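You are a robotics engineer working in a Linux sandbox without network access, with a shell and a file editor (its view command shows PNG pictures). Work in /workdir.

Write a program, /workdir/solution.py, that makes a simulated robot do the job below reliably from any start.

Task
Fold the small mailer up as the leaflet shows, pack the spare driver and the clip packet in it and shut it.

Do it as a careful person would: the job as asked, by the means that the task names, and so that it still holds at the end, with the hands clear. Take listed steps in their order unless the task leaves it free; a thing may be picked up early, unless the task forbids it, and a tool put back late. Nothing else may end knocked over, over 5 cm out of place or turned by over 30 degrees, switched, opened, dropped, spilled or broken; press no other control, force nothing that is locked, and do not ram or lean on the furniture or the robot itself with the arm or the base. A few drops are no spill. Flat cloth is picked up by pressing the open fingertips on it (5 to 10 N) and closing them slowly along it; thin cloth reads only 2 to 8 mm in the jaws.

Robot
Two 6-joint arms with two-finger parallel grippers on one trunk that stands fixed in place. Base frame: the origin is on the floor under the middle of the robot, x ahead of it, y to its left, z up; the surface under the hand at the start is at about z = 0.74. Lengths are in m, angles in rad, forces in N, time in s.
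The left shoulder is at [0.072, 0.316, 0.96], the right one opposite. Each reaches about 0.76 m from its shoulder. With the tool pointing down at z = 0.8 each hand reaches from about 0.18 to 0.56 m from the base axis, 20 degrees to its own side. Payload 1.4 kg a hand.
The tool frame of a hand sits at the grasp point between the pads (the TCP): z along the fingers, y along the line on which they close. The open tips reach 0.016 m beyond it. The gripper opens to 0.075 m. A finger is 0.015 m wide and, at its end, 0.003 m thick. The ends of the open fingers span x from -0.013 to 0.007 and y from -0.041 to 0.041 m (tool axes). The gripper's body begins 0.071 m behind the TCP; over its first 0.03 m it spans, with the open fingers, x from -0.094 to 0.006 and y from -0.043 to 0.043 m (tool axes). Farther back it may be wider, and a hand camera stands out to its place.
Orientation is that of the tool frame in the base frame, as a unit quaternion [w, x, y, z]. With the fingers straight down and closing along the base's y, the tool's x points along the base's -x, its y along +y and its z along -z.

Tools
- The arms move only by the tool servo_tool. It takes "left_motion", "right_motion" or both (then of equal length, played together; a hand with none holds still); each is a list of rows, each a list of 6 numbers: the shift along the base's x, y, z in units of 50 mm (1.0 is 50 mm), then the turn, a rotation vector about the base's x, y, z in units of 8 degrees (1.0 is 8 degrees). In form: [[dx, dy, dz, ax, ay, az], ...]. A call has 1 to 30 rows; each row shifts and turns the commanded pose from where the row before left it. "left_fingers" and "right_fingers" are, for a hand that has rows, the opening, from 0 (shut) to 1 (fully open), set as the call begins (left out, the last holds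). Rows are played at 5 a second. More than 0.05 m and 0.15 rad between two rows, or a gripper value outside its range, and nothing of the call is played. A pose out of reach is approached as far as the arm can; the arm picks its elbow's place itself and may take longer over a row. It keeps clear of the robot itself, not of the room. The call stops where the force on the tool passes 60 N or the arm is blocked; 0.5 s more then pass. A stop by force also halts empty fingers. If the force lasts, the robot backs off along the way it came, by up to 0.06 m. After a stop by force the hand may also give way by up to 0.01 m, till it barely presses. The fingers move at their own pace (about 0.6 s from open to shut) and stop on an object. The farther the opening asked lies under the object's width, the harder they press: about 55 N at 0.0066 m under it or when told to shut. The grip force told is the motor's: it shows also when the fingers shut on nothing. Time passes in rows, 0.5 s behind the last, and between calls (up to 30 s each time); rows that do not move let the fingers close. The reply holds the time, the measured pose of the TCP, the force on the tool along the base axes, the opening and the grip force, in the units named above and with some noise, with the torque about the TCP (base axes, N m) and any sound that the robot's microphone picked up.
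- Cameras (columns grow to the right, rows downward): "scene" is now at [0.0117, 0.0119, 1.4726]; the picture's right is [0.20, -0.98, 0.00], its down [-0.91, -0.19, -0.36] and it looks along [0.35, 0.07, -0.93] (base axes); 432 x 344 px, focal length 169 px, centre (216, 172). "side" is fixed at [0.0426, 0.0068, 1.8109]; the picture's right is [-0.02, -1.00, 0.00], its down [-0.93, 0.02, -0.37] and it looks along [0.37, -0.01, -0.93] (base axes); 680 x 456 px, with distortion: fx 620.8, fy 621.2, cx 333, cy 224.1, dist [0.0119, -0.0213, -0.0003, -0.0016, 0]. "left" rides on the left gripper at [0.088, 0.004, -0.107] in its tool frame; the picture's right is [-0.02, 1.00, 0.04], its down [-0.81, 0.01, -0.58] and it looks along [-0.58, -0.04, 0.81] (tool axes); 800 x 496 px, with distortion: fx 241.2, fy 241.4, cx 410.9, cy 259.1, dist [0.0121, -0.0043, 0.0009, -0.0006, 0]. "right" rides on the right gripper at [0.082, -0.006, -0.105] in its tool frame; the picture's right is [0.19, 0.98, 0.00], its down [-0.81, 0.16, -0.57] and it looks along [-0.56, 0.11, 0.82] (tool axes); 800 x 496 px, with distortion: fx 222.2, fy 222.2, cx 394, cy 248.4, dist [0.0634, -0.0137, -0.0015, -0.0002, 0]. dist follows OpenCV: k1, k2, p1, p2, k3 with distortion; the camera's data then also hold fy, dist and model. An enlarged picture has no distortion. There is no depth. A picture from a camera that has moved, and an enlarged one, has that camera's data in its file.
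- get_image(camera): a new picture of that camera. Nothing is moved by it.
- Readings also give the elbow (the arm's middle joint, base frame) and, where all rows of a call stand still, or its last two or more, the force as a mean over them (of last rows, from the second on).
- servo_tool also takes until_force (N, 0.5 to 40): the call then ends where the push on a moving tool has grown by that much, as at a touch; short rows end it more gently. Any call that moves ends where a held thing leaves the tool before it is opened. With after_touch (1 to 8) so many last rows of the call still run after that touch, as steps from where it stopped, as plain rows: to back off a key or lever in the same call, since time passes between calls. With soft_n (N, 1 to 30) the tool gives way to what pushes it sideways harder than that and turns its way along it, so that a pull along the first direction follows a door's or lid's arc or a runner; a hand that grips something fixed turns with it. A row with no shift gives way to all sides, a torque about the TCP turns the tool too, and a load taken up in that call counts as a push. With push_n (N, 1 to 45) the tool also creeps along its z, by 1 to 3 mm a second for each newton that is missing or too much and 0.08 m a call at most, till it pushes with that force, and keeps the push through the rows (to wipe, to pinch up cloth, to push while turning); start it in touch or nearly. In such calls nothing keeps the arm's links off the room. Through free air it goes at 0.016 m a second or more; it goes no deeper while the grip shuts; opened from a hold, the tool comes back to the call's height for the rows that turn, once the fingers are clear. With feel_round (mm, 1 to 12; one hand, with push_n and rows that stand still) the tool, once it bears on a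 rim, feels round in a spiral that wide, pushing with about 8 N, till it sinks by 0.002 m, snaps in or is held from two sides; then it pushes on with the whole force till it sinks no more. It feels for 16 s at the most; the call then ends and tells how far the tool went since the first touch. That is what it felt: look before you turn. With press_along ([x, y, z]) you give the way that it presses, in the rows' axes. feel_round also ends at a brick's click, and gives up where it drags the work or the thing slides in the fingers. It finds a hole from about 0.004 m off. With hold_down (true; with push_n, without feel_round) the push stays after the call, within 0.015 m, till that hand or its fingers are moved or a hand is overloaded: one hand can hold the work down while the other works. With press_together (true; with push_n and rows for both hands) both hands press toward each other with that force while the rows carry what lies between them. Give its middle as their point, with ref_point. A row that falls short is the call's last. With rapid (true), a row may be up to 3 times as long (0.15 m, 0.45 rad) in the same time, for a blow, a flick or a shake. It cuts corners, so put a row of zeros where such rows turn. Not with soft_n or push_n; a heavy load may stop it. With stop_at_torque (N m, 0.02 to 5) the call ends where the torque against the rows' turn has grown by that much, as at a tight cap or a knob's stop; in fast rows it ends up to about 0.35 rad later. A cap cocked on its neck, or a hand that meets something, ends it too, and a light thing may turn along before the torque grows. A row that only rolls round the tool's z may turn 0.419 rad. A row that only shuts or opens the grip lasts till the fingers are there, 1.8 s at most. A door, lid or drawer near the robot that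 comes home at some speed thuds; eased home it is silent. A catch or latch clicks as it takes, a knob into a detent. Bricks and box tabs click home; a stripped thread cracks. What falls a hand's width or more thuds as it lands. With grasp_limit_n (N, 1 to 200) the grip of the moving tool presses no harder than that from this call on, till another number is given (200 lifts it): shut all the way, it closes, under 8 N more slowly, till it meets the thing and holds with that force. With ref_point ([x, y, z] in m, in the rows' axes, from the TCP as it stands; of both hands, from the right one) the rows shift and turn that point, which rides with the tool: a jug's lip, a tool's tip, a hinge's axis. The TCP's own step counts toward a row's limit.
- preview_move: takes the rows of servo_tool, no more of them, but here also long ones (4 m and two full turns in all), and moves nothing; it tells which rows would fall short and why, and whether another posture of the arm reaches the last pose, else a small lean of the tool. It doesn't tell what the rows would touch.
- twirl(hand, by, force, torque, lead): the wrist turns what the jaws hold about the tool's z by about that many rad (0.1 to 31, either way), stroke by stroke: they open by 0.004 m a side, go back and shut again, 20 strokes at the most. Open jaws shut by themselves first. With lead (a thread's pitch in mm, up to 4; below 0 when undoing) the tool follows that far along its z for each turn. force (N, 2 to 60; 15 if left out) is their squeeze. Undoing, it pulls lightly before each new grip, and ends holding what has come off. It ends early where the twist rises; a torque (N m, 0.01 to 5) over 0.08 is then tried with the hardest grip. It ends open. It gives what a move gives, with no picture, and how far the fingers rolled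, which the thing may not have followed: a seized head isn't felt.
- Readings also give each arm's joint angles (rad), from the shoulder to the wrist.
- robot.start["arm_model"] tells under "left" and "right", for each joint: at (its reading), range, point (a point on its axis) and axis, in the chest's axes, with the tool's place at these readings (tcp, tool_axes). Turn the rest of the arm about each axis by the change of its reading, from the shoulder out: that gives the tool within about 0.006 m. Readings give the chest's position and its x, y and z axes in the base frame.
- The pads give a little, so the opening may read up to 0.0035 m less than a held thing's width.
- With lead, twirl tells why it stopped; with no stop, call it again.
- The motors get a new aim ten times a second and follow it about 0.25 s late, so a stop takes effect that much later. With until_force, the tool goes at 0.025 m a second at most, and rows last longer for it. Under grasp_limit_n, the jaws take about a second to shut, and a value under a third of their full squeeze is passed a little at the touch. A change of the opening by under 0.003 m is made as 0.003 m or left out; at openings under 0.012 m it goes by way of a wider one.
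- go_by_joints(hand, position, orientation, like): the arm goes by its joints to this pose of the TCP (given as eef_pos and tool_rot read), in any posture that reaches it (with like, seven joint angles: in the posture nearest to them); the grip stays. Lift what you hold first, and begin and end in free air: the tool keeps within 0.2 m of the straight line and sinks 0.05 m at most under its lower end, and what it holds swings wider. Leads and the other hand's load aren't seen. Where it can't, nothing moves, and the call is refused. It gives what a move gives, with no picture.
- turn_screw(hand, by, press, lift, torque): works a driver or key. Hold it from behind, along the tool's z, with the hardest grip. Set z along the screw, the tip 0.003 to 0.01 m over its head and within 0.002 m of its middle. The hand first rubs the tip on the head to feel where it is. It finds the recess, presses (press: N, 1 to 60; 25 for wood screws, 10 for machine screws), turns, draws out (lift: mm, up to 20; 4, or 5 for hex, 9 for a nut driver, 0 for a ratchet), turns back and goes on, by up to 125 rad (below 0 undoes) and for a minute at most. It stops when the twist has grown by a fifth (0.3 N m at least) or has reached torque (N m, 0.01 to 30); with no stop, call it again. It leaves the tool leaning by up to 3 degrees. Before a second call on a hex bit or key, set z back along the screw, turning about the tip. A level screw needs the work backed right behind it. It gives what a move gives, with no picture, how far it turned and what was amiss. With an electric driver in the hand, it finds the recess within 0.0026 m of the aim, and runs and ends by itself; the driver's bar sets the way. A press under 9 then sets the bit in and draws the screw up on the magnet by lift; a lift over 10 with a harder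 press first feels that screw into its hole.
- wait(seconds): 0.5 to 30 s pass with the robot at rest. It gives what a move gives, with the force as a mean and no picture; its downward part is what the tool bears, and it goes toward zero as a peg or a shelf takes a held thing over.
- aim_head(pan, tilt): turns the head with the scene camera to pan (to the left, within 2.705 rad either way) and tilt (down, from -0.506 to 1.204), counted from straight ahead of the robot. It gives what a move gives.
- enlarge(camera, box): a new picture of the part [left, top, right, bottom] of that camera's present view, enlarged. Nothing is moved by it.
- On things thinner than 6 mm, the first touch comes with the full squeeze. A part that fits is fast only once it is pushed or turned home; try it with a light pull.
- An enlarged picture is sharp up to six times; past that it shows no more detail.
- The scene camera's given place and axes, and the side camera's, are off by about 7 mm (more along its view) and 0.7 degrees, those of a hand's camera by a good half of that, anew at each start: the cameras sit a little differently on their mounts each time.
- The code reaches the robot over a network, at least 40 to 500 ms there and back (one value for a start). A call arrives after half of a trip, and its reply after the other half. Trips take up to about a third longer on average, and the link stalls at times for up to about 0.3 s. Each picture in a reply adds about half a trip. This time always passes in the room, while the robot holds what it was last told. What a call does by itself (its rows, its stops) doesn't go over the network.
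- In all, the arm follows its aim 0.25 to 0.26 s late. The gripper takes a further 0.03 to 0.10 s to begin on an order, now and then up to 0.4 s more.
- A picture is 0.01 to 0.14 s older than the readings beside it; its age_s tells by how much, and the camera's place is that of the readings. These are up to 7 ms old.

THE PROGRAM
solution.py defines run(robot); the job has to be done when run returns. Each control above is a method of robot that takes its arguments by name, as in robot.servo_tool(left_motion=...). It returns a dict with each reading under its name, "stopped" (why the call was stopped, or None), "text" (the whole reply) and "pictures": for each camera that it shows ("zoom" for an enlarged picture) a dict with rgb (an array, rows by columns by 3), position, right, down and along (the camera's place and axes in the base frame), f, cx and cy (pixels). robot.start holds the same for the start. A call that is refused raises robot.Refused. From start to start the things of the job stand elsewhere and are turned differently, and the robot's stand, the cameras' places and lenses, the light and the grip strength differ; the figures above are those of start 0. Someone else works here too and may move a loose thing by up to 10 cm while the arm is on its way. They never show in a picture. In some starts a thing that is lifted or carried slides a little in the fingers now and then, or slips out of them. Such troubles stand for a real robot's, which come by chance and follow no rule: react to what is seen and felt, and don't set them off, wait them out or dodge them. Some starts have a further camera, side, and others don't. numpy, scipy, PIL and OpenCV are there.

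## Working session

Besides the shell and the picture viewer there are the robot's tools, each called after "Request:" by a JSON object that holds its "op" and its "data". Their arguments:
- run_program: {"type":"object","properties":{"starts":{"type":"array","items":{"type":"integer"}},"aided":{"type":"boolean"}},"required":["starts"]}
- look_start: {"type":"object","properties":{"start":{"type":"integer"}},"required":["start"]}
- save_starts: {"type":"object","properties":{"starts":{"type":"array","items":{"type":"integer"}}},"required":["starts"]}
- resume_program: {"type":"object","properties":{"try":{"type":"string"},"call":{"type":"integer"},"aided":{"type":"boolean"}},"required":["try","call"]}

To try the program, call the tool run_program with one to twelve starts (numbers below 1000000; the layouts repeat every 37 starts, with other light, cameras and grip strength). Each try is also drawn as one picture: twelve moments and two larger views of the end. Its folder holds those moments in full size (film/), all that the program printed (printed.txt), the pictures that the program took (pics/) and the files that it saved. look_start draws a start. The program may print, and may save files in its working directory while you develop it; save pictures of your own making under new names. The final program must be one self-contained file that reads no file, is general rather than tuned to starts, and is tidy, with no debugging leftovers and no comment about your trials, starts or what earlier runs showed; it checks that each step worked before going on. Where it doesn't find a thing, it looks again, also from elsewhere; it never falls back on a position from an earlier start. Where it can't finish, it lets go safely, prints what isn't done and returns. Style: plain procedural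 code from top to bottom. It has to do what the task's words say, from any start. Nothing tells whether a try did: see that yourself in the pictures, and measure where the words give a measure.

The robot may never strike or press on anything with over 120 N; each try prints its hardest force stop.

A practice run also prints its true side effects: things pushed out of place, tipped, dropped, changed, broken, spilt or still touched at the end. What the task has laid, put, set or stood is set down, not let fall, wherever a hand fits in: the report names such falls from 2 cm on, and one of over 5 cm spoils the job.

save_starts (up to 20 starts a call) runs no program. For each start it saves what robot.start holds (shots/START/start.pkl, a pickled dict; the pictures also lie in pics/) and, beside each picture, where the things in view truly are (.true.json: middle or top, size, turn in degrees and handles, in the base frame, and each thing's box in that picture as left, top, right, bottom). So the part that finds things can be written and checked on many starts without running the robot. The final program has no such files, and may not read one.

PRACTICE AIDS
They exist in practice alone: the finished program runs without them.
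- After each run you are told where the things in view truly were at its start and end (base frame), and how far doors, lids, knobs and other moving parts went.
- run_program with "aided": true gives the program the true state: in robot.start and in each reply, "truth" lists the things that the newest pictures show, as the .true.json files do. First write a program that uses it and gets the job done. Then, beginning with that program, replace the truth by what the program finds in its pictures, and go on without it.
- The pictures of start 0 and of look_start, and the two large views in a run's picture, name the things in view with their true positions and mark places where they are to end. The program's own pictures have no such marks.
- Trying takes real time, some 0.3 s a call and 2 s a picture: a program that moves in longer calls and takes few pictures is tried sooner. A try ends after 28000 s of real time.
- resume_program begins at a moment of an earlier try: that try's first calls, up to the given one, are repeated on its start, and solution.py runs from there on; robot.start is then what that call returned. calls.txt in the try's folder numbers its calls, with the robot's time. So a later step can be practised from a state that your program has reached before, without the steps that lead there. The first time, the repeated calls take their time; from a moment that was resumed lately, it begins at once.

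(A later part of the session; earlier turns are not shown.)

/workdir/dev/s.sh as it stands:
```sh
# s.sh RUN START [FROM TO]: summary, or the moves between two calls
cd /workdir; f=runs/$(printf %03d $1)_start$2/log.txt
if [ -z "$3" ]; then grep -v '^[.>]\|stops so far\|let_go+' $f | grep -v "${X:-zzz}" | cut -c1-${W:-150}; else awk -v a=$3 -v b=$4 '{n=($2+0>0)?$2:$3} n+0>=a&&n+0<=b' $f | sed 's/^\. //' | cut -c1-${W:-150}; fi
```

```bash
cd /workdir && cat src/c_see.py
```

```text
# ---------------------------------------------------------------- cameras

GRID = 4  # mm per cell of a map of the table
AREA = (100, 900, -700, 700)  # what such a map covers: x from and to, y from and to
CHEST = 198  # the robot's chest hides the table up to this x
HEAD_SPREAD = np.array([7, 7, 12, .012, .012, .012])


def given_pose(picture):
    u, _, vt = np.linalg.svd(np.c_[picture['right'], picture['down'], picture['along']])
    return pose(1000 * np.array(picture['position']), u @ vt)


def view_of(camera, picture):
    """A picture together with the transform from the base frame to its camera's frame."""
    if camera == 'scene':
        T = given_pose(picture) @ twist(S['head'])
    else:
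        T = hand_pose(camera) @ inv(reading(camera)) @ given_pose(picture) @ twist(S['cal'][camera][16:])
    return dict(picture, camera=camera, rgb=picture['rgb'].astype(np.float32), base=inv(T))


def photo(camera):
    return view_of(camera, call('get_image', camera=camera)['pictures'][camera])


def pixels(view, Q):
    """Where points given in the camera's frame show in its picture."""
    z = np.maximum(Q[..., 2], 1)
    x, y = Q[..., 0] / z, Q[..., 1] / z
    if view.get('dist') is not None:
        k1, k2, p1, p2, k3 = view['dist']
        r = np.minimum(x * x + y * y, 4.5)
        g = 1 + r * (k1 + r * (k2 + r * k3))
        x, y = x * g + 2 * p1 * x * y + p2 * (r + 2 * x * x), y * g + p1 * (r + 2 * y * y) + 2 * p2 * x * y
    return np.stack([view['cx'] - .5 + view['f'] * x, view['cy'] - .5 + view.get('fy', view['f']) * y], -1)


def close_up(points, border):
    """An enlarged picture from the scene camera that shows these points with a border round them."""
    scene = S['scene']
    Q = apply(scene['base'], points)
    uv = pixels(scene, Q)
    size = np.array(scene['rgb'].shape[1::-1])
    share = np.max((np.ptp(uv, axis=0) + 2 * border * scene['f'] / Q[:, 2].mean()) / size)
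    half = np.clip(share, 1 / 6, .99) * size / 2
    middle = np.clip((uv.min(0) + uv.max(0)) / 2, half, size - half)
    box = np.r_[middle - half, middle + half].round().astype(int).tolist()
    return view_of('scene', call('enlarge', camera='scene', box=box)['pictures']['zoom'])


def sample(image, uv):
    return map_coordinates(image, [uv[..., 1], uv[..., 0]], order=1, mode='nearest')


def blur(image, sigma):
    return cv2.GaussianBlur(image.astype(np.float32), (0, 0), sigma)


def morph(mask, operation, size):
    return cv2.morphologyEx(mask.astype(np.uint8), operation, np.ones((size, size), np.uint8))


def map_points(area=AREA, cell=GRID, height=0):
    """A grid of points on a level plane at a height over the table: rows along x, columns along y."""
    x, y = np.meshgrid(np.arange(*area[:2], cell), np.arange(*area[2:], cell), indexing='ij')
    return np.dstack([x, y, np.full(x.shape, S['table'] + height)])


def colours_at(view, points):
    """The colours that a picture shows at a grid of points; black where they are out of view."""
    uv = pixels(view, apply(view['base'], points)).astype(np.float32)
    return cv2.remap(view['rgb'], np.clip(uv, -9, 9999), None, cv2.INTER_LINEAR)


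def footprint(box):
    """The cells of the table's map that the flat blank covers when it lies at box."""
    cells = (apply(box, OUTLINE)[:, 1::-1] - [AREA[2], AREA[0]]) / GRID
    shape = (AREA[1] - AREA[0]) // GRID, (AREA[3] - AREA[2]) // GRID
    return cv2.fillPoly(np.zeros(shape, np.uint8), [np.round(cells).astype(np.int32)], 1)


# ---------------------------------------------------------------- the flat blank and the table

def search_blank(view, yaws):
    """Where the blank's brown shape fits a picture best, and how well, up to 1."""
    top = colours_at(view, map_points()) + 4
    warmth = np.log(top[..., 0] / top[..., 2])
    seen = top.min(2) > 4
    cool = np.percentile(warmth[50:150, 75:275][seen[50:150, 75:275]], 25)
    warmth = np.where(seen, np.clip(warmth - cool, .15, .6), .25).astype(np.float32)
    best = 0, None
    for yaw in yaws:
        box = frame([AREA[0] + 240, AREA[2] + 240, S['table']], rz=yaw) @ pose(-MIDDLE)
        inside = footprint(box)[:120, :120].astype(np.float32)
        ring = morph(inside, cv2.MORPH_DILATE, 11) - inside
        score = cv2.matchTemplate(warmth, inside / inside.sum() - ring / ring.sum(), cv2.TM_CCORR) / .45
        if score.max() > best[0]:
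            i, j = np.unravel_index(score.argmax(), score.shape)
            best = score.max(), pose([i * GRID, j * GRID, 0]) @ box
    return best


def outline_samples():
    """Points along the blank's outline and its two slots, with the outward directions there."""
    slots = [np.array([(x - 2.35, -10.9, CARD), (x - 2.35, 10.9, CARD), (x + 2.35, 10.9, CARD), (x + 2.35, -10.9, CARD)])
             for x in (-81.6, 81.6)]
    points, normals = [], []
    for loop in [OUTLINE] + slots:
        for a, b in zip(loop, np.roll(loop, -1, 0)):
            n = int(norm(b - a) / 4)
            if norm(b - a) >= 5 and abs(a[0] + b[0]) < 420:
                points += [a + (b - a) * (k + .5) / n for k in range(n)]
                normals += [np.cross(b - a, [0, 0, 1]) / norm(b - a)] * n
    return np.array(points), np.array(normals)


def find_edges(view, M, warmth, hidden, reach):
    """Outline points, the pixels within reach of them where the brown ends, and the normals there."""
    points, normals = outline_samples()
    Q = apply(M, points)
    uv = pixels(view, Q)
    along = pixels(view, apply(M, points + .1 * np.cross([0, 0, 1], normals))) - uv
    across = along[:, ::-1] * [1, -1] / (norm(along, axis=1)[:, None] + 1e-12)
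    scale = np.sum(across * (pixels(view, apply(M, points + normals)) - uv), 1)
    across *= np.sign(scale)[:, None]
    offsets = np.arange(-reach, reach + .01, .5)
    lines = uv[:, None] + offsets[:, None] * across[:, None]
    drop = sample(warmth, lines - across[:, None]) - sample(warmth, lines + across[:, None])
    k = np.clip(drop.argmax(1), 1, len(offsets) - 2)
    before, peak, after = (drop[np.arange(len(k)), k + d] for d in (-1, 0, 1))
    fine = np.clip((before - after) / np.minimum(before - 2 * peak + after, -1e-6) / 4, -.5, .5)
    found = uv + (offsets[k] + fine)[:, None] * across
    narrow = (abs(points[:, 0]) < 131) & (abs(points[:, 1]) < 56)
    good = ((uv > 4) & (uv < np.array(warmth.shape[::-1]) - 5)).all(1) & (norm(Q[:, :2], axis=1) < 1.9 * Q[:, 2])
    good &= (~narrow | (abs(scale) > 1.5) & (reach < 6)) & (peak > 9) & (sample(hidden, found) < .1)
    return points[good], found[good], across[good]


def fit_blank(view, box):
    """Fit the blank's outline to a picture. Gives its pose in the camera's frame and a weight matrix for
    errors of that pose, or None if the outline isn't there."""
    warmth, light = blur(view['rgb'][..., 0] - view['rgb'][..., 2], .8), blur(view['rgb'].mean(2), 1)
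    dark = light < .55 * np.median(light[warmth > .7 * np.percentile(warmth, 97)])
    hidden = morph(morph(dark, cv2.MORPH_OPEN, 7), cv2.MORPH_DILATE, 9).astype(np.float32)
    M = view['base'] @ box
    units = np.array([10, 10, 10, .01, .01, .01])

    def misses(x):
        return np.sum((pixels(view, apply(twist(x * units) @ M, points)) - found) * across, 1)

    for reach in (30, 20, 12, 6, 3, 2.5):
        points, found, across = find_edges(view, M, warmth, hidden, reach)
        if len(points) < 50:
            return None
        damping = np.repeat([reach / 3, .1], 3)
        fit = least_squares(lambda x: np.r_[misses(x), damping * x], np.zeros(6), loss='cauchy',
                            f_scale=max(.4, reach / 6))
        M = twist(fit.x * units) @ M
    left_over = misses(np.zeros(6))
    if np.median(abs(left_over)) > .45:
        return None
    J = np.array([(misses(d * 1e-3) - left_over) / 1e-3 for d in np.eye(6)]).T / units
    covariance = inv(J.T @ J + 1e-6 * np.eye(6)) + np.diag([.2] * 3 + [.0008] * 3) ** 2
    return M, np.linalg.cholesky(inv(covariance)).T


def learn_colours(view, box):
    """Note how the table and the card look to this camera."""
    points, inside = map_points(), footprint(box)
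    top = colours_at(view, points)
    card = np.median(top[(morph(inside, cv2.MORPH_ERODE, 5) > 0) & (top[..., 0] > 1.1 * top[..., 2])], 0)
    ring = morph(inside, cv2.MORPH_DILATE, 25) > morph(inside, cv2.MORPH_DILATE, 7)
    ring &= (points[..., 0] > apply(box, MIDDLE)[0] - 30) & (top.mean(2) > .5 * card.mean())
    S['colours'][view['camera']] = np.median(top[ring], 0), card


def find_blank():
    """Find the flat blank with the scene camera. Returns the sighting, for the calibration."""
    for pan in (None, .3, -.3, 0):
        if pan is not None:
            stand_by(WIDE, 180)
            call('aim_head', pan=pan, tilt=1.0)
        S['scene'] = photo('scene')
        score, box = search_blank(S['scene'], range(0, 360, 4))
        if score < .25:
            continue
        view = close_up(apply(box, OUTLINE), 40)
        fit = fit_blank(view, box)
        if fit:
            seen = inv(view['base']) @ fit[0]
            eye, middle = inv(view['base'])[:3, 3], apply(seen, MIDDLE)
            middle = eye + (middle - eye) * (S['table'] - eye[2]) / (middle[2] - eye[2])
            S['box'] = frame(middle, rz=bearing(seen[:, 0])) @ pose(-MIDDLE)
            learn_colours(view, S['box'])
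            return {'camera': 'scene', 'mount': given_pose(view), 'fit': fit}
    raise RuntimeError('the flat mailer was not found')


def table_mask(top):
    """The cells of a map that have the table's colour."""
    ratio = np.log((blur(top, .7) + 4) / (S['colours']['scene'][0] + 4))
    return (np.ptp(ratio, axis=2) < .11) & (abs(ratio.mean(2)) < .35)


def find_table_edge():
    """The table's near edge, as a and b in x = a + b y."""
    top = colours_at(close_up(map_points((150, 460, -450, 460), 150).reshape(-1, 3), 0), map_points())
    table, light = table_mask(top).astype(np.float32), np.log(top.mean(2) + 4)
    a, b, y = np.meshgrid(np.arange(150, 480, 2.), np.arange(-.4, .4, .01), np.arange(-400, 401, 8), indexing='ij')
    uv = np.stack([y - AREA[2], a + b * y - AREA[0]], -1) / GRID
    step = np.clip(sample(light, uv + [0, 1]) - sample(light, uv - [0, 1]), 0, .3) * np.where(a + b * y < CHEST, .3, 1)
    score = (step * sample(table, uv + [0, 3]) * sample(table, uv + [0, 10])).sum(2)
    return a[..., 0].flat[score.argmax()], b[..., 0].flat[score.argmax()]


def behind_edge(points):
    """How far points lie from the table's near edge."""
    a, b = S['edge']
    return (points[..., 0] - a - b * points[..., 1]) / np.hypot(1, b)


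# ---------------------------------------------------------------- calibration

WIDE = (150, 580, 250)  # a place for the hands that leaves the whole table in view


def fingertip_marks(opening):
    return np.array([[5.5, s * (opening / 2 + 1), 15] for s in (-1, 1)])


def find_fingertips(view, mount, opening):
    """The pixels of both dark fingertips in a hand's picture, or None if their ground isn't plain."""
    light, tips = blur(view['rgb'].mean(2), .7), []
    for mark in fingertip_marks(opening):
        tip, shank = pixels(view, apply(inv(mount), [mark, mark - [5, -np.sign(mark[1]), 15]]))
        along = (tip - shank) / norm(tip - shank) * view['f'] / 250
        grid = (tip + np.arange(-30, 22, .25)[:, None, None] * along
                + np.arange(-24, 24, .25)[:, None] * [along[1], -along[0]])
        patch = sample(light, grid)
        finger, ground = np.percentile(patch[:60], 8), np.median(patch[130:])
        labels = cv2.connectedComponents((patch < (finger + ground) / 2).astype(np.uint8))[1]
        if ground - finger < 20 or patch[170:].std() > 12 or not labels[0].any():
            return None
        i, j = np.nonzero(labels == np.bincount(labels[0][labels[0] > 0]).argmax())
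        tips.append(grid[i.max(), j[i >= i.max() - 4]].mean(0))
    return np.array(tips)


def sight_blank(h, search):
    """What a hand's camera sees of the blank, as a list of one sighting or none."""
    view = photo(h)
    mount = inv(reading(h)) @ given_pose(view)
    tips = find_fingertips(view, mount, gap(h))
    if tips is not None:
        S['tips'][h].append({'pixels': tips, 'view': dict(view, rgb=None), 'mount': mount, 'gap': gap(h)})
    box = search_blank(view, bearing(S['box'][:, 0]) + np.arange(-12, 13, 3))[1] if search else S['box']
    fit = None if box is None else fit_blank(view, box)
    if not fit:
        return []
    if search:
        learn_colours(dict(view, base=fit[0] @ inv(S['box'])), S['box'])
    return [{'camera': h, 'mount': mount, 'fit': fit, 'posture': posture(h, reading(h))}]


def calibrate(sightings):
    """Fit the errors of both arms and all cameras to these sightings of the blank and to earlier ones."""
    S['rounds'].append((S['box'], sightings))

    def unpack(x):
        boxes = [pose([20 * u, 20 * v, 741 + 10 * x[50] - box[2, 3]]) @ box @ frame(rz=3 * w)
                 for (box, _), (u, v, w) in zip(S['rounds'], x[51:].reshape(-1, 3))]
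        return {L: CAL_MEAN + x[:22] * CAL_SPREAD, R: CAL_MEAN + x[22:44] * CAL_SPREAD}, x[44:50] * HEAD_SPREAD, boxes

    def misses(x):
        cal, head, boxes = unpack(x)
        out = [x]
        for box, (_, seen) in zip(boxes, S['rounds']):
            for one in seen:
                h, (M, weight) = one['camera'], one['fit']
                if h == 'scene':
                    camera = one['mount'] @ twist(head)
                else:
                    camera = true_pose(h, *one['posture'], cal[h]) @ one['mount'] @ twist(cal[h][16:])
                D = inv(camera) @ box @ inv(M)
                miss = weight @ np.r_[D[:3, 3], D[2, 1], D[0, 2], D[1, 0]]
                out.append(miss / (1 + miss @ miss / tolerance ** 2) ** .25)
        for h, tips in S['tips'].items():
            for last in tips[-1:]:
                marks = apply(inv(last['mount'] @ twist(cal[h][16:])), fingertip_marks(last['gap']))
                out.append((pixels(last['view'], marks) - np.median([t['pixels'] for t in tips], 0)).ravel() / .4)
        return np.concatenate(out)

    x = np.zeros(51 + 3 * len(S['rounds']))
    for tolerance in (1000, 4):
        x = least_squares(misses, x, max_nfev=5, method='trf', x_scale=10).x
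    S['cal'], S['head'], boxes = unpack(x)
    S['box'], S['table'] = boxes[-1], boxes[-1][2, 3]
    S['scene'] = view_of('scene', S['scene'])


def blank_has_stayed():
    before = S['box']
    find_blank()
    return norm(apply(before, OUTLINE) - apply(S['box'], OUTLINE), axis=1).max() < 6


def calibrate_from(gather):
    """Calibrate with the sightings that gather gives, provided that nobody has moved the blank meanwhile."""
    for _ in range(3):
        sightings = gather()
        if blank_has_stayed() and sightings:
            return calibrate(sightings)
    raise RuntimeError("the hands' cameras don't make it out")


def sight_from_above():
    """Look at the blank from well above, wherever it lies."""
    stand_by()
    sightings = [find_blank()]
    middle = apply(S['box'], MIDDLE)
    for h, s in SIDE.items():
        sightings += sight_blank(h, True)
        y = np.clip(s * middle[1] + 60, 70, 260)
        facing = np.clip(bearing([300 - middle[0], y + 40 - s * middle[1]]) % 360, 110, 180)
        for x, z, turned, lean in ((370, 130, -35, 0), (370, 100, 35, 0), (400, 110, 0, 20)):
            way = at([x, s * y, S['table'] + z], s * (facing + turned), lean * cos(facing), s * lean * sin(facing))
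            go({h: swing_to(h, way)}, still=1)
            trim(h)
            sightings += sight_blank(h, True)
        stand_by()
    return sightings


def sight_closely():
    """Look at the blank in its working place, from postures like those of the work."""
    sightings = [find_blank()]
    poses = [((-30, 60, 90), 150, 10, 0), ((-10, 70, 50), 150, 0, 70), ((20, 40, 60), 145, 45, 80),
             ((20, 50, 60), 100, 35, 0), ((30, 50, 60), 185, 35, 0), ((40, 40, 60), 125, 50, -80),
             ((-10, 70, 50), 150, 0, -70)]
    middle = apply(S['box'], MIDDLE)
    for h, s in SIDE.items():
        seen = sight_blank(h, True)
        for (x, y, z), side, lean, roll in poses:
            way = at(middle + [x, s * y, z], s * (side - roll), lean * cos(side), s * lean * sin(side))
            go({h: swing_to(h, way)}, still=1)
            trim(h)
            seen += sight_blank(h, False)
        stand_by()
        if len(seen) < 4:
            return []
        sightings += seen
    return sightings
```

```bash
cd /workdir && cat src/x_dev.py; for s in 81 86 73 90; do ls runs/094_start$s/pics | grep -v json | tail -12 | tr '\n' ' '; echo; done; cat dev/m.sh
```

```text
# ================================================================ development aids
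import sys, time, pickle, base64, zlib, traceback
np.set_printoptions(precision=1, suppress=True, linewidth=250)
D = dict(n=0, A={}, shown={}, stage=0, G=None, things={}, looks=[], jaws={L: 75, R: 75})
DRY = globals().get('DRY', False)
def log(*a):
    with open('log.txt', 'a') as f: print(*a, file=f)
TN = {'front wall': 'front', 'back wall': 'back', 'lid': 'lid', 'tuck flap': 'tuck'}
for w in SIDE:
    TN.update({f'{w} {a}': f'{w} {b}' for a, b in (('front ear',) * 2, ('back ear',) * 2, ('outer wall', 'outer'), ('wall top', 'top'), ('inner wall', 'inner'), ('lid wing', 'wing'))})
def short(k): return k.replace('left ', 'L').replace('right ', 'R').replace('front ear', 'fe').replace('back ear', 'be')
def eat(r):
    if 'truth' not in r: return
    t = {x['name'].replace('small mailer ', '').replace('small ', ''): x for x in r['truth']}
    D['things'].update(t); D['A'].update({TN[k]: x['now'] for k, x in t.items() if 'now' in x})
    if 'mailer' not in t: return
    m = t['mailer']; P = [(0, 0)]; Q = [m['centre'][:2]]; D['tilt'] = m['tilt']
    for k, v in t.items():
        if 'pivot' in v and (PANELS[TN[k]][0] == 'floor' or any(TN.get(j) == PANELS[TN[k]][0] for j in t)) and TN[k][-4:] not in ('wing', 'tuck'):
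            P.append(apply(panel_pose(TN[k], D['A']), np.add([*PANELS[TN[k]][1], 0], [0, 81 * ('back ear' in k) - 81 * ('front ear' in k), 0]))[:2] / 1000); Q.append(v['pivot'][:2])
    P = np.array(P) @ [1, 1j]; Q = np.array(Q) @ [1, 1j]
    z = np.sum((Q - Q.mean()) * np.conj(P - P.mean())) + .003 * np.exp(1j * np.radians(m['yaw'])); z /= abs(z); c = (Q.mean() - z * P.mean()) * 1000
    D['B'] = frame([c.real, c.imag, D.setdefault('tz', m['centre'][2] * 1000)], rz=np.degrees(np.angle(z)))
def box_error():
    E = inv(S['box']) @ (D['B'] if D['G'] is None else D['G'] @ D['B'])
    return np.r_[E[:2, 3], bearing(E[:, 0])]
def ints(v): return '(' + ' '.join('%.0f' % x for x in v) + ')'
_call = call
def call(name, **args):
    try: r = _call(name, **args)
    except S['robot'].Refused as e:
        log('! REFUSED', name, str(e)[:200]); raise
    D['n'] += 1; eat(r)
    for l in r['text'].split('\n'):
        if name not in ('enlarge', 'get_image') and not l.startswith(('left_', 'right_', 'chest', 'head', 'clock', 'taken', 'stops so', 'left joints allow', 'right joints allow')): log('! TEXT', D['n'], caller(), l[:140])
    return r
def caller():
    f = sys._getframe(1)
    while f.f_code.co_name in ('call', 'play', 'go', 'act', 'act_both', 'push_flap', 'carry', 'check'): f = f.f_back
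    return f'{f.f_code.co_name}+{f.f_lineno - f.f_code.co_firstlineno}'
if DRY: lag = lambda *a: np.zeros(3)
_go = go
def go(paths, jaws=None, **k):
    D['jaws'].update(jaws or {})
    if DRY: check(paths)
    try: _go(paths, jaws, **k)
    finally:
        if 'box' in S and not DRY:
            out = []
            for h, p in paths.items():
                w = np.reshape(p, (-1, 4, 6))[-1]; Bi = inv(S['box']); at_ = apply(Bi @ hand_pose(h) @ inv(w[:, :4]), w[:3, 5])
                out.append(f"{h[0]}{ints(at_)}e{ints(at_ - apply(Bi, w[:3, 5]))}F{ints(np.array(S['reply'].get(h + '_mean force', S['reply'][h + '_force'])) @ S['box'][:3, :3])}g{gap(h):.1f}")
            if 'B' in D:
                e = box_error()
                if abs(e).max() > 1.5 or D['tilt']: out.append('box' + ints([*e, D['tilt']]))
                ch = {k: v for k, v in D['A'].items() if abs(v - D['shown'].get(k, 0)) > 1.5}; D['shown'].update(ch)
                out += [f'{short(k)}={v:.0f}' for k, v in ch.items()]
            log('.', D['n'], caller(), *out)
_perform = perform
def perform(step):
    D['before'] = dict(S['folds']); D['step'] = step.__name__
    def wrapped():
        try: step()
        except (InterruptedError, S['robot'].Refused) as e:
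            log('! CUT', D['n'], step.__name__, str(e)[:100]); raise
    log('>', D['n'], step.__name__, 'flip' * bool(S['flip']), S.get('try') or ''); _perform(wrapped)
_look = globals().get('look')
def look():
    if DRY: S['folds'].update(S['expected']); S['expected'] = {}; return
    rec = dict(n=D['n'], step=D['step'], S=pickle.loads(pickle.dumps({k: S[k] for k in ('box', 'folds', 'expected', 'locked', 'colours', 'table', 'edge', 'flip')})))
    D['views'] = []; t = time.time()
    if USE_TRUTH:
        close_up(apply(S['box'], np.concatenate([apply(panel_pose(n, S['folds']), np.c_[p[3], 0 * p[3][:, 0]]) for n, p in PANELS.items()])), 40); photo(L); photo(R)
        S['box'] = D['G'] @ D['B']; S['folds'].update(D['A']); S['expected'] = {}
    else: _look()
    rec['views'] = [dict(v, rgb=None) for v in D['views']]
    msg = ['=', D['n'], D['step'], 'moved' + ints(np.r_[(inv(rec['S']['box']) @ S['box'])[:2, 3], bearing((inv(rec['S']['box']) @ S['box'])[:, 0])])]
    if 'B' in D:
        rec.update(A=dict(D['A']), B=D['G'] @ D['B'], tilt=D['tilt'])
        if abs(box_error()).max() > 2 or D['tilt']: msg += ['err', box_error(), 'tilt', D['tilt']]
    for k, v in S['folds'].items():
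        tv = D['A'].get(k, v)
        if abs(v - D['before'][k]) > 3 or abs(tv - v) > 4: msg.append(f'{short(k)}={v:.0f}' + (f'/{tv:.0f}' if abs(tv - v) > 2 else ''))
    if len(D['views']) > 1 and not USE_TRUTH: msg.append(f"views {len(D['views'])}")
    log(*msg); D['looks'].append(rec); pickle.dump(D['looks'], open('looks.pkl', 'wb'))
_view_of = view_of
def view_of(camera, picture):
    v = _view_of(camera, picture); v['sum'] = int(picture['rgb'].sum(dtype=np.int64)); D.setdefault('views', []).append(v); D['views'] = D['views'][-6:]; return v
_spot = spot_item
def spot_item(name, view, area):
    ok = _spot(name, view, area); t = D['things'].get(name)
    D.setdefault('spots', []).append(dict(name=name, view=dict(view, rgb=None), area=area, truth=t, S={k: S[k] for k in ('colours', 'table')})); pickle.dump(D['spots'], open('spots.pkl', 'wb'))
    if ok: log('- item', D['n'], name, view['camera'], ints([*S['items'][name][:2, 3], bearing(S['items'][name][:, 0])]), t and 'err' + ints([*(S['items'][name][:2, 3] - 1000 * np.array(t['centre'][:2])), (bearing(S['items'][name][:, 0]) - t['yaw'] + 90) % 180 - 90, t['tilt']]))
    return ok
_edge = find_table_edge
def find_table_edge():
    e = _edge(); log('- edge %.0f %.2f' % e); return e
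_drag = slide_blank
def slide_blank(shift, turn):
    log('- drag from', ints([*apply(S['box'], MIDDLE)[:2], bearing(S['box'][:, 0])]), 'by', ints([*shift[:2], turn])); _drag(shift, turn)
_calibrate = calibrate
def calibrate(sightings):
    t = time.time(); _calibrate(sightings); D['G'] = None
    log('- cal', D['n'], ''.join(s['camera'][0] for s in sightings), [len(v) for v in S['tips'].values()], '%.0fs' % (time.time() - t), *(['err', box_error(), 'z %.1f' % (S['table'] - D['tz'])] if 'B' in D else []))
    if 'B' in D and len(S['rounds']) > 1: D['G'] = S['box'] @ inv(D['B'])
def staged(f):
    def g(*a):
        D['stage'] += 1
        if D['stage'] < D.get('from', 0): return
        if D['stage'] > STOP: raise SystemExit
        if not DRY:
            st = {k: v for k, v in S.items() if k not in ('robot', 'reply', 'tips')}; st['scene'] = dict(S['scene'], rgb=S['scene']['rgb'][..., :0])
            pickle.dump((st, {k: v for k, v in D.items() if k not in ('looks', 'views', 'spots')}), open(f"stage{D['stage']}.pkl", 'wb'))
        log('# stage', D['stage'], 'call', D['n'], 't=%.0f' % S['reply']['clock']); f(*a)
    return g
work_through, pack_box = staged(work_through), staged(pack_box)
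def skipping(f): return lambda *a: None if D['stage'] < D.get('from', 0) else f(*a)
bring_to_place, perform, look = skipping(bring_to_place), skipping(perform), skipping(look)
_run = run
def run(robot):
    t = time.time()
    try:
        if RESUME:
            st, d = pickle.loads(zlib.decompress(base64.b64decode(RESUME))); S.update({'locked': set(), 'expected': {}, **st}, robot=robot, reply=robot.start); D.update(d); D['from'] = D['stage']; D['stage'] = 0
            call('wait', seconds=.5)
            fold_box(); pack_box(); shut_box()
        else:
            eat(robot.start); _run(robot)
    except SystemExit: pass
    except Exception: log('! ' + traceback.format_exc()[-700:])
    log('# end', D['n'], 't=%.0f' % S['reply']['clock'], 'real %.0f' % (time.time() - t), 'cpu %.0f' % time.process_time())
040_left.png 057_zoom.png 059_zoom.png 062_scene.png 065_right.png 088_zoom.png 090_zoom.png 093_scene.png 095_right.png 118_zoom.png 120_zoom.png 122_scene.png 
525_left.png 540_zoom.png 542_zoom.png 543_zoom.png 544_zoom.png 545_zoom.png 547_left.png 548_right.png 550_left.png 551_right.png 553_left.png 554_right.png 
524_left.png 539_zoom.png 541_zoom.png 542_zoom.png 543_zoom.png 544_zoom.png 546_left.png 547_right.png 549_left.png 550_right.png 552_left.png 553_right.png 
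692_zoom.png 694_left.png 711_zoom.png 713_zoom.png 715_left.png 730_zoom.png 732_zoom.png 753_zoom.png 798_zoom.png 812_zoom.png 825_zoom.png 850_zoom.png 
# m.sh RUN START FROM TO: moves without the routine ones
bash /workdir/dev/s.sh $1 $2 $3 $4 | grep -v "stand_by\|ease_off\|let_go\|approach+\|hold_down+[34]${X:+\|$X}" | sed 's/g0.0//g' | cut -c1-${W:-130}
```

```bash
cd /workdir && sed -n '/^- edge/,$p' runs/094_start81/log.txt | cut -c1-170
```

```text
- edge 358 0.03
. 28 stand_by+3 l(-727 275 249)e(0 -0 -1)F(-0 -0 -1)g75.0 r(84 -554 252)e(-0 0 2)F(-1 0 0)g75.0 box(7 11 0 0)
- item 30 spare driver scene (532 168 102) err(-10 -5 -1 0)
. 31 stand_by+3 l(-727 275 251)e(0 0 1)F(1 -1 -1)g75.0 r(85 -555 251)e(1 -0 1)F(-1 1 -1)g75.0 box(7 11 0 0)
- item 32 clip packet scene (618 -468 69) err(-17 -3 -1 0)
. 33 stand_by+3 l(-727 275 251)e(0 0 1)F(0 -1 -1)g75.0 r(85 -554 251)e(1 0 1)F(0 -1 -0)g75.0 box(7 11 0 0)
> 33 <lambda>  
. 35 take+3 l(-164 250 75)e(1 3 1)F(-4 -2 -1)g75.0 box(6 11 0 0)
- item 36 spare driver left (532 168 102) err(-10 -5 -1 0)
. 37 take+9 l(-166 249 25)e(0 1 2)F(1 1 1)g75.0 box(6 11 0 0)
. 38 take+11 l(-167 246 -4)e(-0 -1 -1)F(-2 -0 2)g75.0 box(6 11 0 0)
. 39 close_jaws+4 l(-167 246 -4)e(-1 -1 -1)F(1 0 -1)g48.2 box(6 11 0 0)
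. 40 close_jaws+4 l(-167 246 -3)e(-1 -1 -1)F(-2 -1 -0)g38.5 box(6 11 0 0)
. 41 close_jaws+4 l(-167 246 -3)e(-1 -1 -1)F(-1 -1 0)g38.5 box(6 11 0 0)
. 42 take+16 l(-169 246 20)e(-2 -2 -7)F(-1 -0 -1)g38.5 box(6 11 0 0)
. 43 park+10 l(-316 378 24)e(-2 -4 -5)F(0 -1 -1)g38.5 box(7 11 1 0)
. 44 put_down+2 l(-316 377 -2)e(-2 -5 -1)F(-2 -3 1)g38.5 box(7 11 1 0)
. 45 put_down+3 l(-314 380 -1)e(0 -2 1)F(1 1 -1)g45.5 box(7 11 1 0)
. 46 put_down+4 l(-314 380 70)e(-0 -2 -3)F(1 1 0)g45.5 box(7 11 1 0)
. 47 stand_by+3 l(-432 230 169)e(-2 1 -1)F(1 1 0)g75.0 r(46 -256 169)e(1 1 -1)F(-1 -2 -0)g75.0 box(6 11 0 0)
. 48 stand_by+3 l(-729 273 249)e(-2 -2 -1)F(-0 0 0)g75.0 r(82 -553 250)e(-2 1 0)F(-1 1 -1)g75.0 box(7 11 0 0)
- item 49 spare driver scene (517 366 90) err(-7 -4 -1 0)
. 50 stand_by+3 l(-728 275 251)e(-1 0 1)F(0 -1 -0)g75.0 r(84 -554 250)e(0 0 0)F(-1 0 -1)g75.0 box(7 11 0 0)
- item 51 clip packet scene (618 -468 69) err(-17 -3 -1 0)
. 52 stand_by+3 l(-727 275 251)e(-0 0 1)F(-0 -2 -0)g75.0 r(84 -554 250)e(0 0 0)F(-1 1 -1)g75.0 box(7 11 0 0)
> 52 <lambda>  
. 54 take+3 r(334 -148 83)e(2 3 3)F(-4 -2 -0)g75.0 box(7 11 0 0)
- item 55 clip packet right (628 -469 70) err(-7 -4 0 0)
. 56 take+9 r(351 -140 32)e(2 2 2)F(-2 -1 -0)g75.0 box(7 11 0 0)
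. 57 take+11 r(348 -141 7)e(2 1 5)F(7 3 2)g74.9 box(7 11 0 0)
. 58 close_jaws+4 r(347 -141 10)e(1 2 1)F(-0 -0 -0)g45.0 box(7 11 0 0)
. 59 close_jaws+4 r(346 -143 12)e(0 -0 3)F(-0 0 0)g8.5 box(7 11 0 0)
. 60 close_jaws+4 r(348 -141 14)e(2 1 5)F(2 1 0)g0.0 box(7 11 0 0)
. 61 close_jaws+4 r(348 -141 14)e(2 1 5)F(1 0 1)g0.0 box(7 11 0 0)
. 62 take+16 r(344 -143 27)e(-2 -1 -5)F(3 1 -1)g0.0 box(7 11 0 0)
! CUT 62 <lambda> the jaws are empty
. 63 let_go+9 l(-727 275 269)e(0 -0 1)F(-0 -2 -1)g75.0 box(7 11 0 0)
. 64 let_go+9 r(342 -144 48)e(2 1 4)F(-0 -0 0)g6.0 box(7 11 0 0)
. 65 let_go+9 l(-750 345 357)e(1 -0 3)F(1 -2 -2)g75.0 box(7 11 0 0)
. 66 let_go+9 r(325 -152 120)e(0 1 -6)F(1 0 -1)g6.0 box(7 11 0 0)
. 67 let_go+9 l(-750 348 360)e(1 0 2)F(0 -1 -1)g75.0 box(7 11 0 0)
. 68 let_go+9 r(319 -153 337)e(1 2 -2)F(1 0 -0)g6.0 box(7 11 0 0)
. 69 let_go+9 l(-751 352 364)e(0 1 2)F(0 -2 -2)g75.0 box(7 11 0 0)
. 70 let_go+9 r(320 -152 342)e(1 0 3)F(-3 -2 -2)g6.0 box(7 11 0 0)
. 71 stand_by+3 l(-433 229 172)e(-2 0 2)F(-1 -0 -2)g75.0 r(46 -256 171)e(1 1 1)F(1 1 0)g74.9 box(6 11 0 0)
. 72 stand_by+3 l(-727 274 251)e(0 -1 1)F(0 -1 -1)g75.0 r(82 -552 250)e(-2 2 0)F(-1 0 -0)g74.9 box(7 11 0 0)
- item 73 spare driver scene (516 366 90) err(-8 -4 -1 0)
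. 74 stand_by+3 l(-728 275 251)e(-1 0 1)F(1 -1 -0)g75.0 r(83 -553 250)e(-1 2 0)F(-1 1 -1)g74.9 box(7 11 0 0)
- item 75 clip packet scene (634 -477 59) err(-17 -3 -1 0)
. 76 stand_by+3 l(-728 275 251)e(-1 0 1)F(0 0 1)g75.0 r(84 -554 251)e(0 1 1)F(-1 1 0)g74.9 box(7 11 0 0)
> 76 <lambda>  
. 78 take+3 r(355 -167 83)e(1 -3 0)F(-5 -1 0)g74.9 box(7 11 0 0)
- item 79 clip packet right (642 -478 60) err(-9 -4 -0 0)
. 80 take+9 r(366 -139 36)e(2 -1 3)F(-3 -1 1)g74.9 box(7 11 0 0)
. 81 take+11 r(367 -138 11)e(4 -2 7)F(1 -1 4)g74.8 box(7 11 0 0)
. 82 close_jaws+4 r(366 -138 12)e(3 -1 -1)F(2 0 -1)g54.8 box(7 11 0 0)
. 83 close_jaws+4 r(366 -137 13)e(3 -0 0)F(3 0 -0)g34.1 box(7 11 0 0)
. 84 close_jaws+4 r(366 -137 19)e(3 0 6)F(1 -0 0)g0.0 box(7 11 0 0)
. 85 close_jaws+4 r(367 -137 19)e(4 0 6)F(-2 -1 1)g0.0 box(7 11 0 0)
. 86 take+16 r(364 -138 32)e(1 -1 -2)F(-8 -2 1)g0.0 box(7 11 0 0)
! CUT 86 <lambda> the jaws are empty
. 87 let_go+9 l(-728 276 269)e(-1 1 0)F(0 -0 -0)g75.0 box(7 11 0 0)
. 88 let_go+9 r(364 -148 48)e(2 -1 1)F(-3 -0 1)g6.0 box(7 11 0 0)
. 89 let_go+9 l(-753 348 356)e(0 -0 0)F(1 -2 -2)g75.0 box(7 11 0 0)
. 90 let_go+9 r(358 -192 109)e(2 -0 -5)F(1 0 -1)g6.0 box(7 11 0 0)
. 91 let_go+9 l(-753 348 356)e(-0 -0 0)F(0 -1 -1)g75.0 box(7 11 0 0)
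. 92 let_go+9 r(353 -193 343)e(1 0 0)F(1 0 1)g6.0 box(7 11 0 0)
. 93 let_go+9 l(-753 348 356)e(0 -0 -0)F(0 -1 -1)g75.0 box(7 11 0 0)
. 94 let_go+9 r(354 -192 346)e(1 1 3)F(-4 -1 -2)g6.0 box(7 11 0 0)
. 95 stand_by+3 l(-432 228 172)e(-2 -1 2)F(-0 -2 1)g75.0 r(45 -258 167)e(0 -0 -3)F(-1 -1 -1)g74.8 box(6 11 0 0)
. 96 stand_by+3 l(-728 276 250)e(-1 1 0)F(0 -2 -1)g75.0 r(85 -554 248)e(1 1 -2)F(-3 3 -3)g74.8 box(7 11 0 0)
- item 97 spare driver scene (516 365 90) err(-8 -5 -1 0)
. 98 stand_by+3 l(-728 276 250)e(-1 1 0)F(0 -0 1)g75.0 r(86 -554 249)e(2 0 -1)F(0 1 0)g74.8 box(7 11 0 0)
- item 99 clip packet scene (648 -484 63) err(-18 -4 -1 0)
. 100 stand_by+3 l(-728 276 250)e(-1 1 -0)F(0 -1 -1)g75.0 r(86 -554 249)e(2 0 -1)F(0 0 0)g74.8 box(7 11 0 0)
> 100 <lambda>  
. 102 let_go+9 l(-727 275 267)e(0 -0 -0)F(0 -0 -0)g75.0 box(7 11 0 0)
. 103 let_go+9 r(86 -554 266)e(1 0 0)F(-0 0 0)g74.8 box(7 11 0 0)
. 104 let_go+9 l(-751 347 352)e(-0 1 -1)F(0 0 0)g75.0 box(7 11 0 0)
. 105 let_go+9 r(155 -577 352)e(1 1 1)F(-1 0 -1)g74.8 box(7 11 0 0)
. 106 let_go+9 l(-752 350 355)e(0 2 2)F(1 -1 -1)g75.0 box(7 11 0 0)
. 107 let_go+9 r(157 -577 352)e(1 1 -0)F(-1 0 -1)g74.8 box(7 11 0 0)
. 108 let_go+9 l(-753 353 356)e(-0 0 -0)F(0 -1 -1)g75.0 box(7 11 0 0)
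. 109 let_go+9 r(158 -577 353)e(0 0 0)F(-2 1 -2)g74.8 box(7 11 0 0)
# end 109 t=174 real 102 cpu 8
```

```bash
cd /workdir && python3 dev/mont.py v/a.png 2 700 runs/094_start81/pics/065_right.png runs/094_start81/pics/095_right.png runs/094_start86/pics/540_zoom.png runs/094_start86/pics/542_zoom.png runs/094_start73/pics/541_zoom.png runs/094_start73/pics/552_left.png; cat src/t_park.py src/t_lay.py src/t_spot.py; ls shots | wc -l; ls shots | tr '\n' ' '
```

```text
exec(open('/workdir/src/t_lay.py').read()); import sys
END=pickle.load(open('/workdir/src/ends.pkl','rb')); END[24]=100; END[27]=-80
photo=colours_at=lambda *a:None
def table_mask(top):
    a,b=S['edge']; return abs(apply(inv(frame([a,0,741],rz=-np.degrees(np.arctan(b)))),map_points())[...,1]-END[s])<600
def take(h,name,grip): out.append(f'{h[0]}{np.degrees(np.arccos(-grip[2,2])):.0f}')
carry=put_down=swing_to=go=lambda *a,**k:0
shortfall=lambda *a:np.zeros(3)
perform=lambda f:f()
find_blank=clear_table=sight_closely=lambda:0
_cp=clasp_blank
def clasp_blank(poses):
    p=_cp(poses)
    if p: S['box']=poses[-1]; out.append('s%.0f'%np.degrees(np.arcsin(p[L][0][2,0]*-1)))
    return p
rng=np.random.default_rng(int(sys.argv[1])) if len(sys.argv)>1 else None
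for s in range(37):
    use(s); out=[s]
    if rng:
        for n in SIZES: a=rng.uniform(0,360); S['items'][n]=pose([80*cos(a),80*sin(a),0])@S['items'][n]
    try:
        for n in list(SIZES)*2:
            if not is_parked(n): park(n)
        if not rng: place_blank()
    except RuntimeError as e: out.append(f'FAIL {e} {S["items"][n][:2,3]} {bearing(S["items"][n][:,0]):.0f} {apply(S["box"],MIDDLE)} {bearing(S["box"][:,0]):.0f}')
    if not rng or 'FAIL' in str(out): print(*out,end=' | ')
# layouts cache: LAY[s] = (box, edge, items)
import glob,pickle,os,time
for f in sorted(glob.glob('/workdir/src/[a-g]_*.py')): exec(open(f).read())
np.set_printoptions(precision=1,suppress=True,linewidth=200)
if not os.path.exists('/workdir/src/lay.pkl'):
    src=open('/workdir/src/t_survey.py').read(); exec(src[:src.index('if __name__')]); LAY={}
    for s in range(37):
        st=load(s); T=truth_of(s); sc,S['box']=search_blank(S['scene'],range(0,360,4)); learn_colours(S['scene'],S['box'])
        LAY[s]=(S['box'],find_table_edge(),{n:frame([*(1000*np.array(T[n]['centre'][:2])),741],rz=T[n]['yaw']) for n in SIZES})
    pickle.dump(LAY,open('/workdir/src/lay.pkl','wb'))
LAY=pickle.load(open('/workdir/src/lay.pkl','rb'))
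S.update(table=741,cal={h:CAL_MEAN for h in SIDE},flip=False,folds=dict.fromkeys(PANELS,0))
def use(s): S['box'],S['edge'],it=LAY[s]; S['items']=dict(it)
exec(open('/workdir/src/t_pics.py').read()); n=ok=0
for f in sorted(glob.glob('/workdir/runs/%s*/spots.pkl'%(sys.argv[1] if len(sys.argv)>1 else ''))):
    d=os.path.dirname(f)
    for r in pickle.load(open(f,'rb')):
        v=attach(d,r['view']); t=r['truth']; a=r['area']
        if not v or not t: continue
        S.update(r['S'],items={}); c=1000*np.array(t['centre']); inside=a[0]+50<c[0]<a[1]-50 and a[2]+50<c[1]<a[3]-50
        got=spot_item(r['name'],v,a); e=got and norm(S['items'][r['name']][:2,3]-c[:2]); n+=inside; ok+=got
        if (inside and not got and a[3]-a[2]<1000) or e>18: print(v['file'][14:],r['name'],e)
print(n,ok)
37
0 1 10 11 12 13 14 15 16 17 18 19 2 20 21 22 23 24 25 26 27 28 29 3 30 31 32 33 34 35 36 4 5 6 7 8 9 
```

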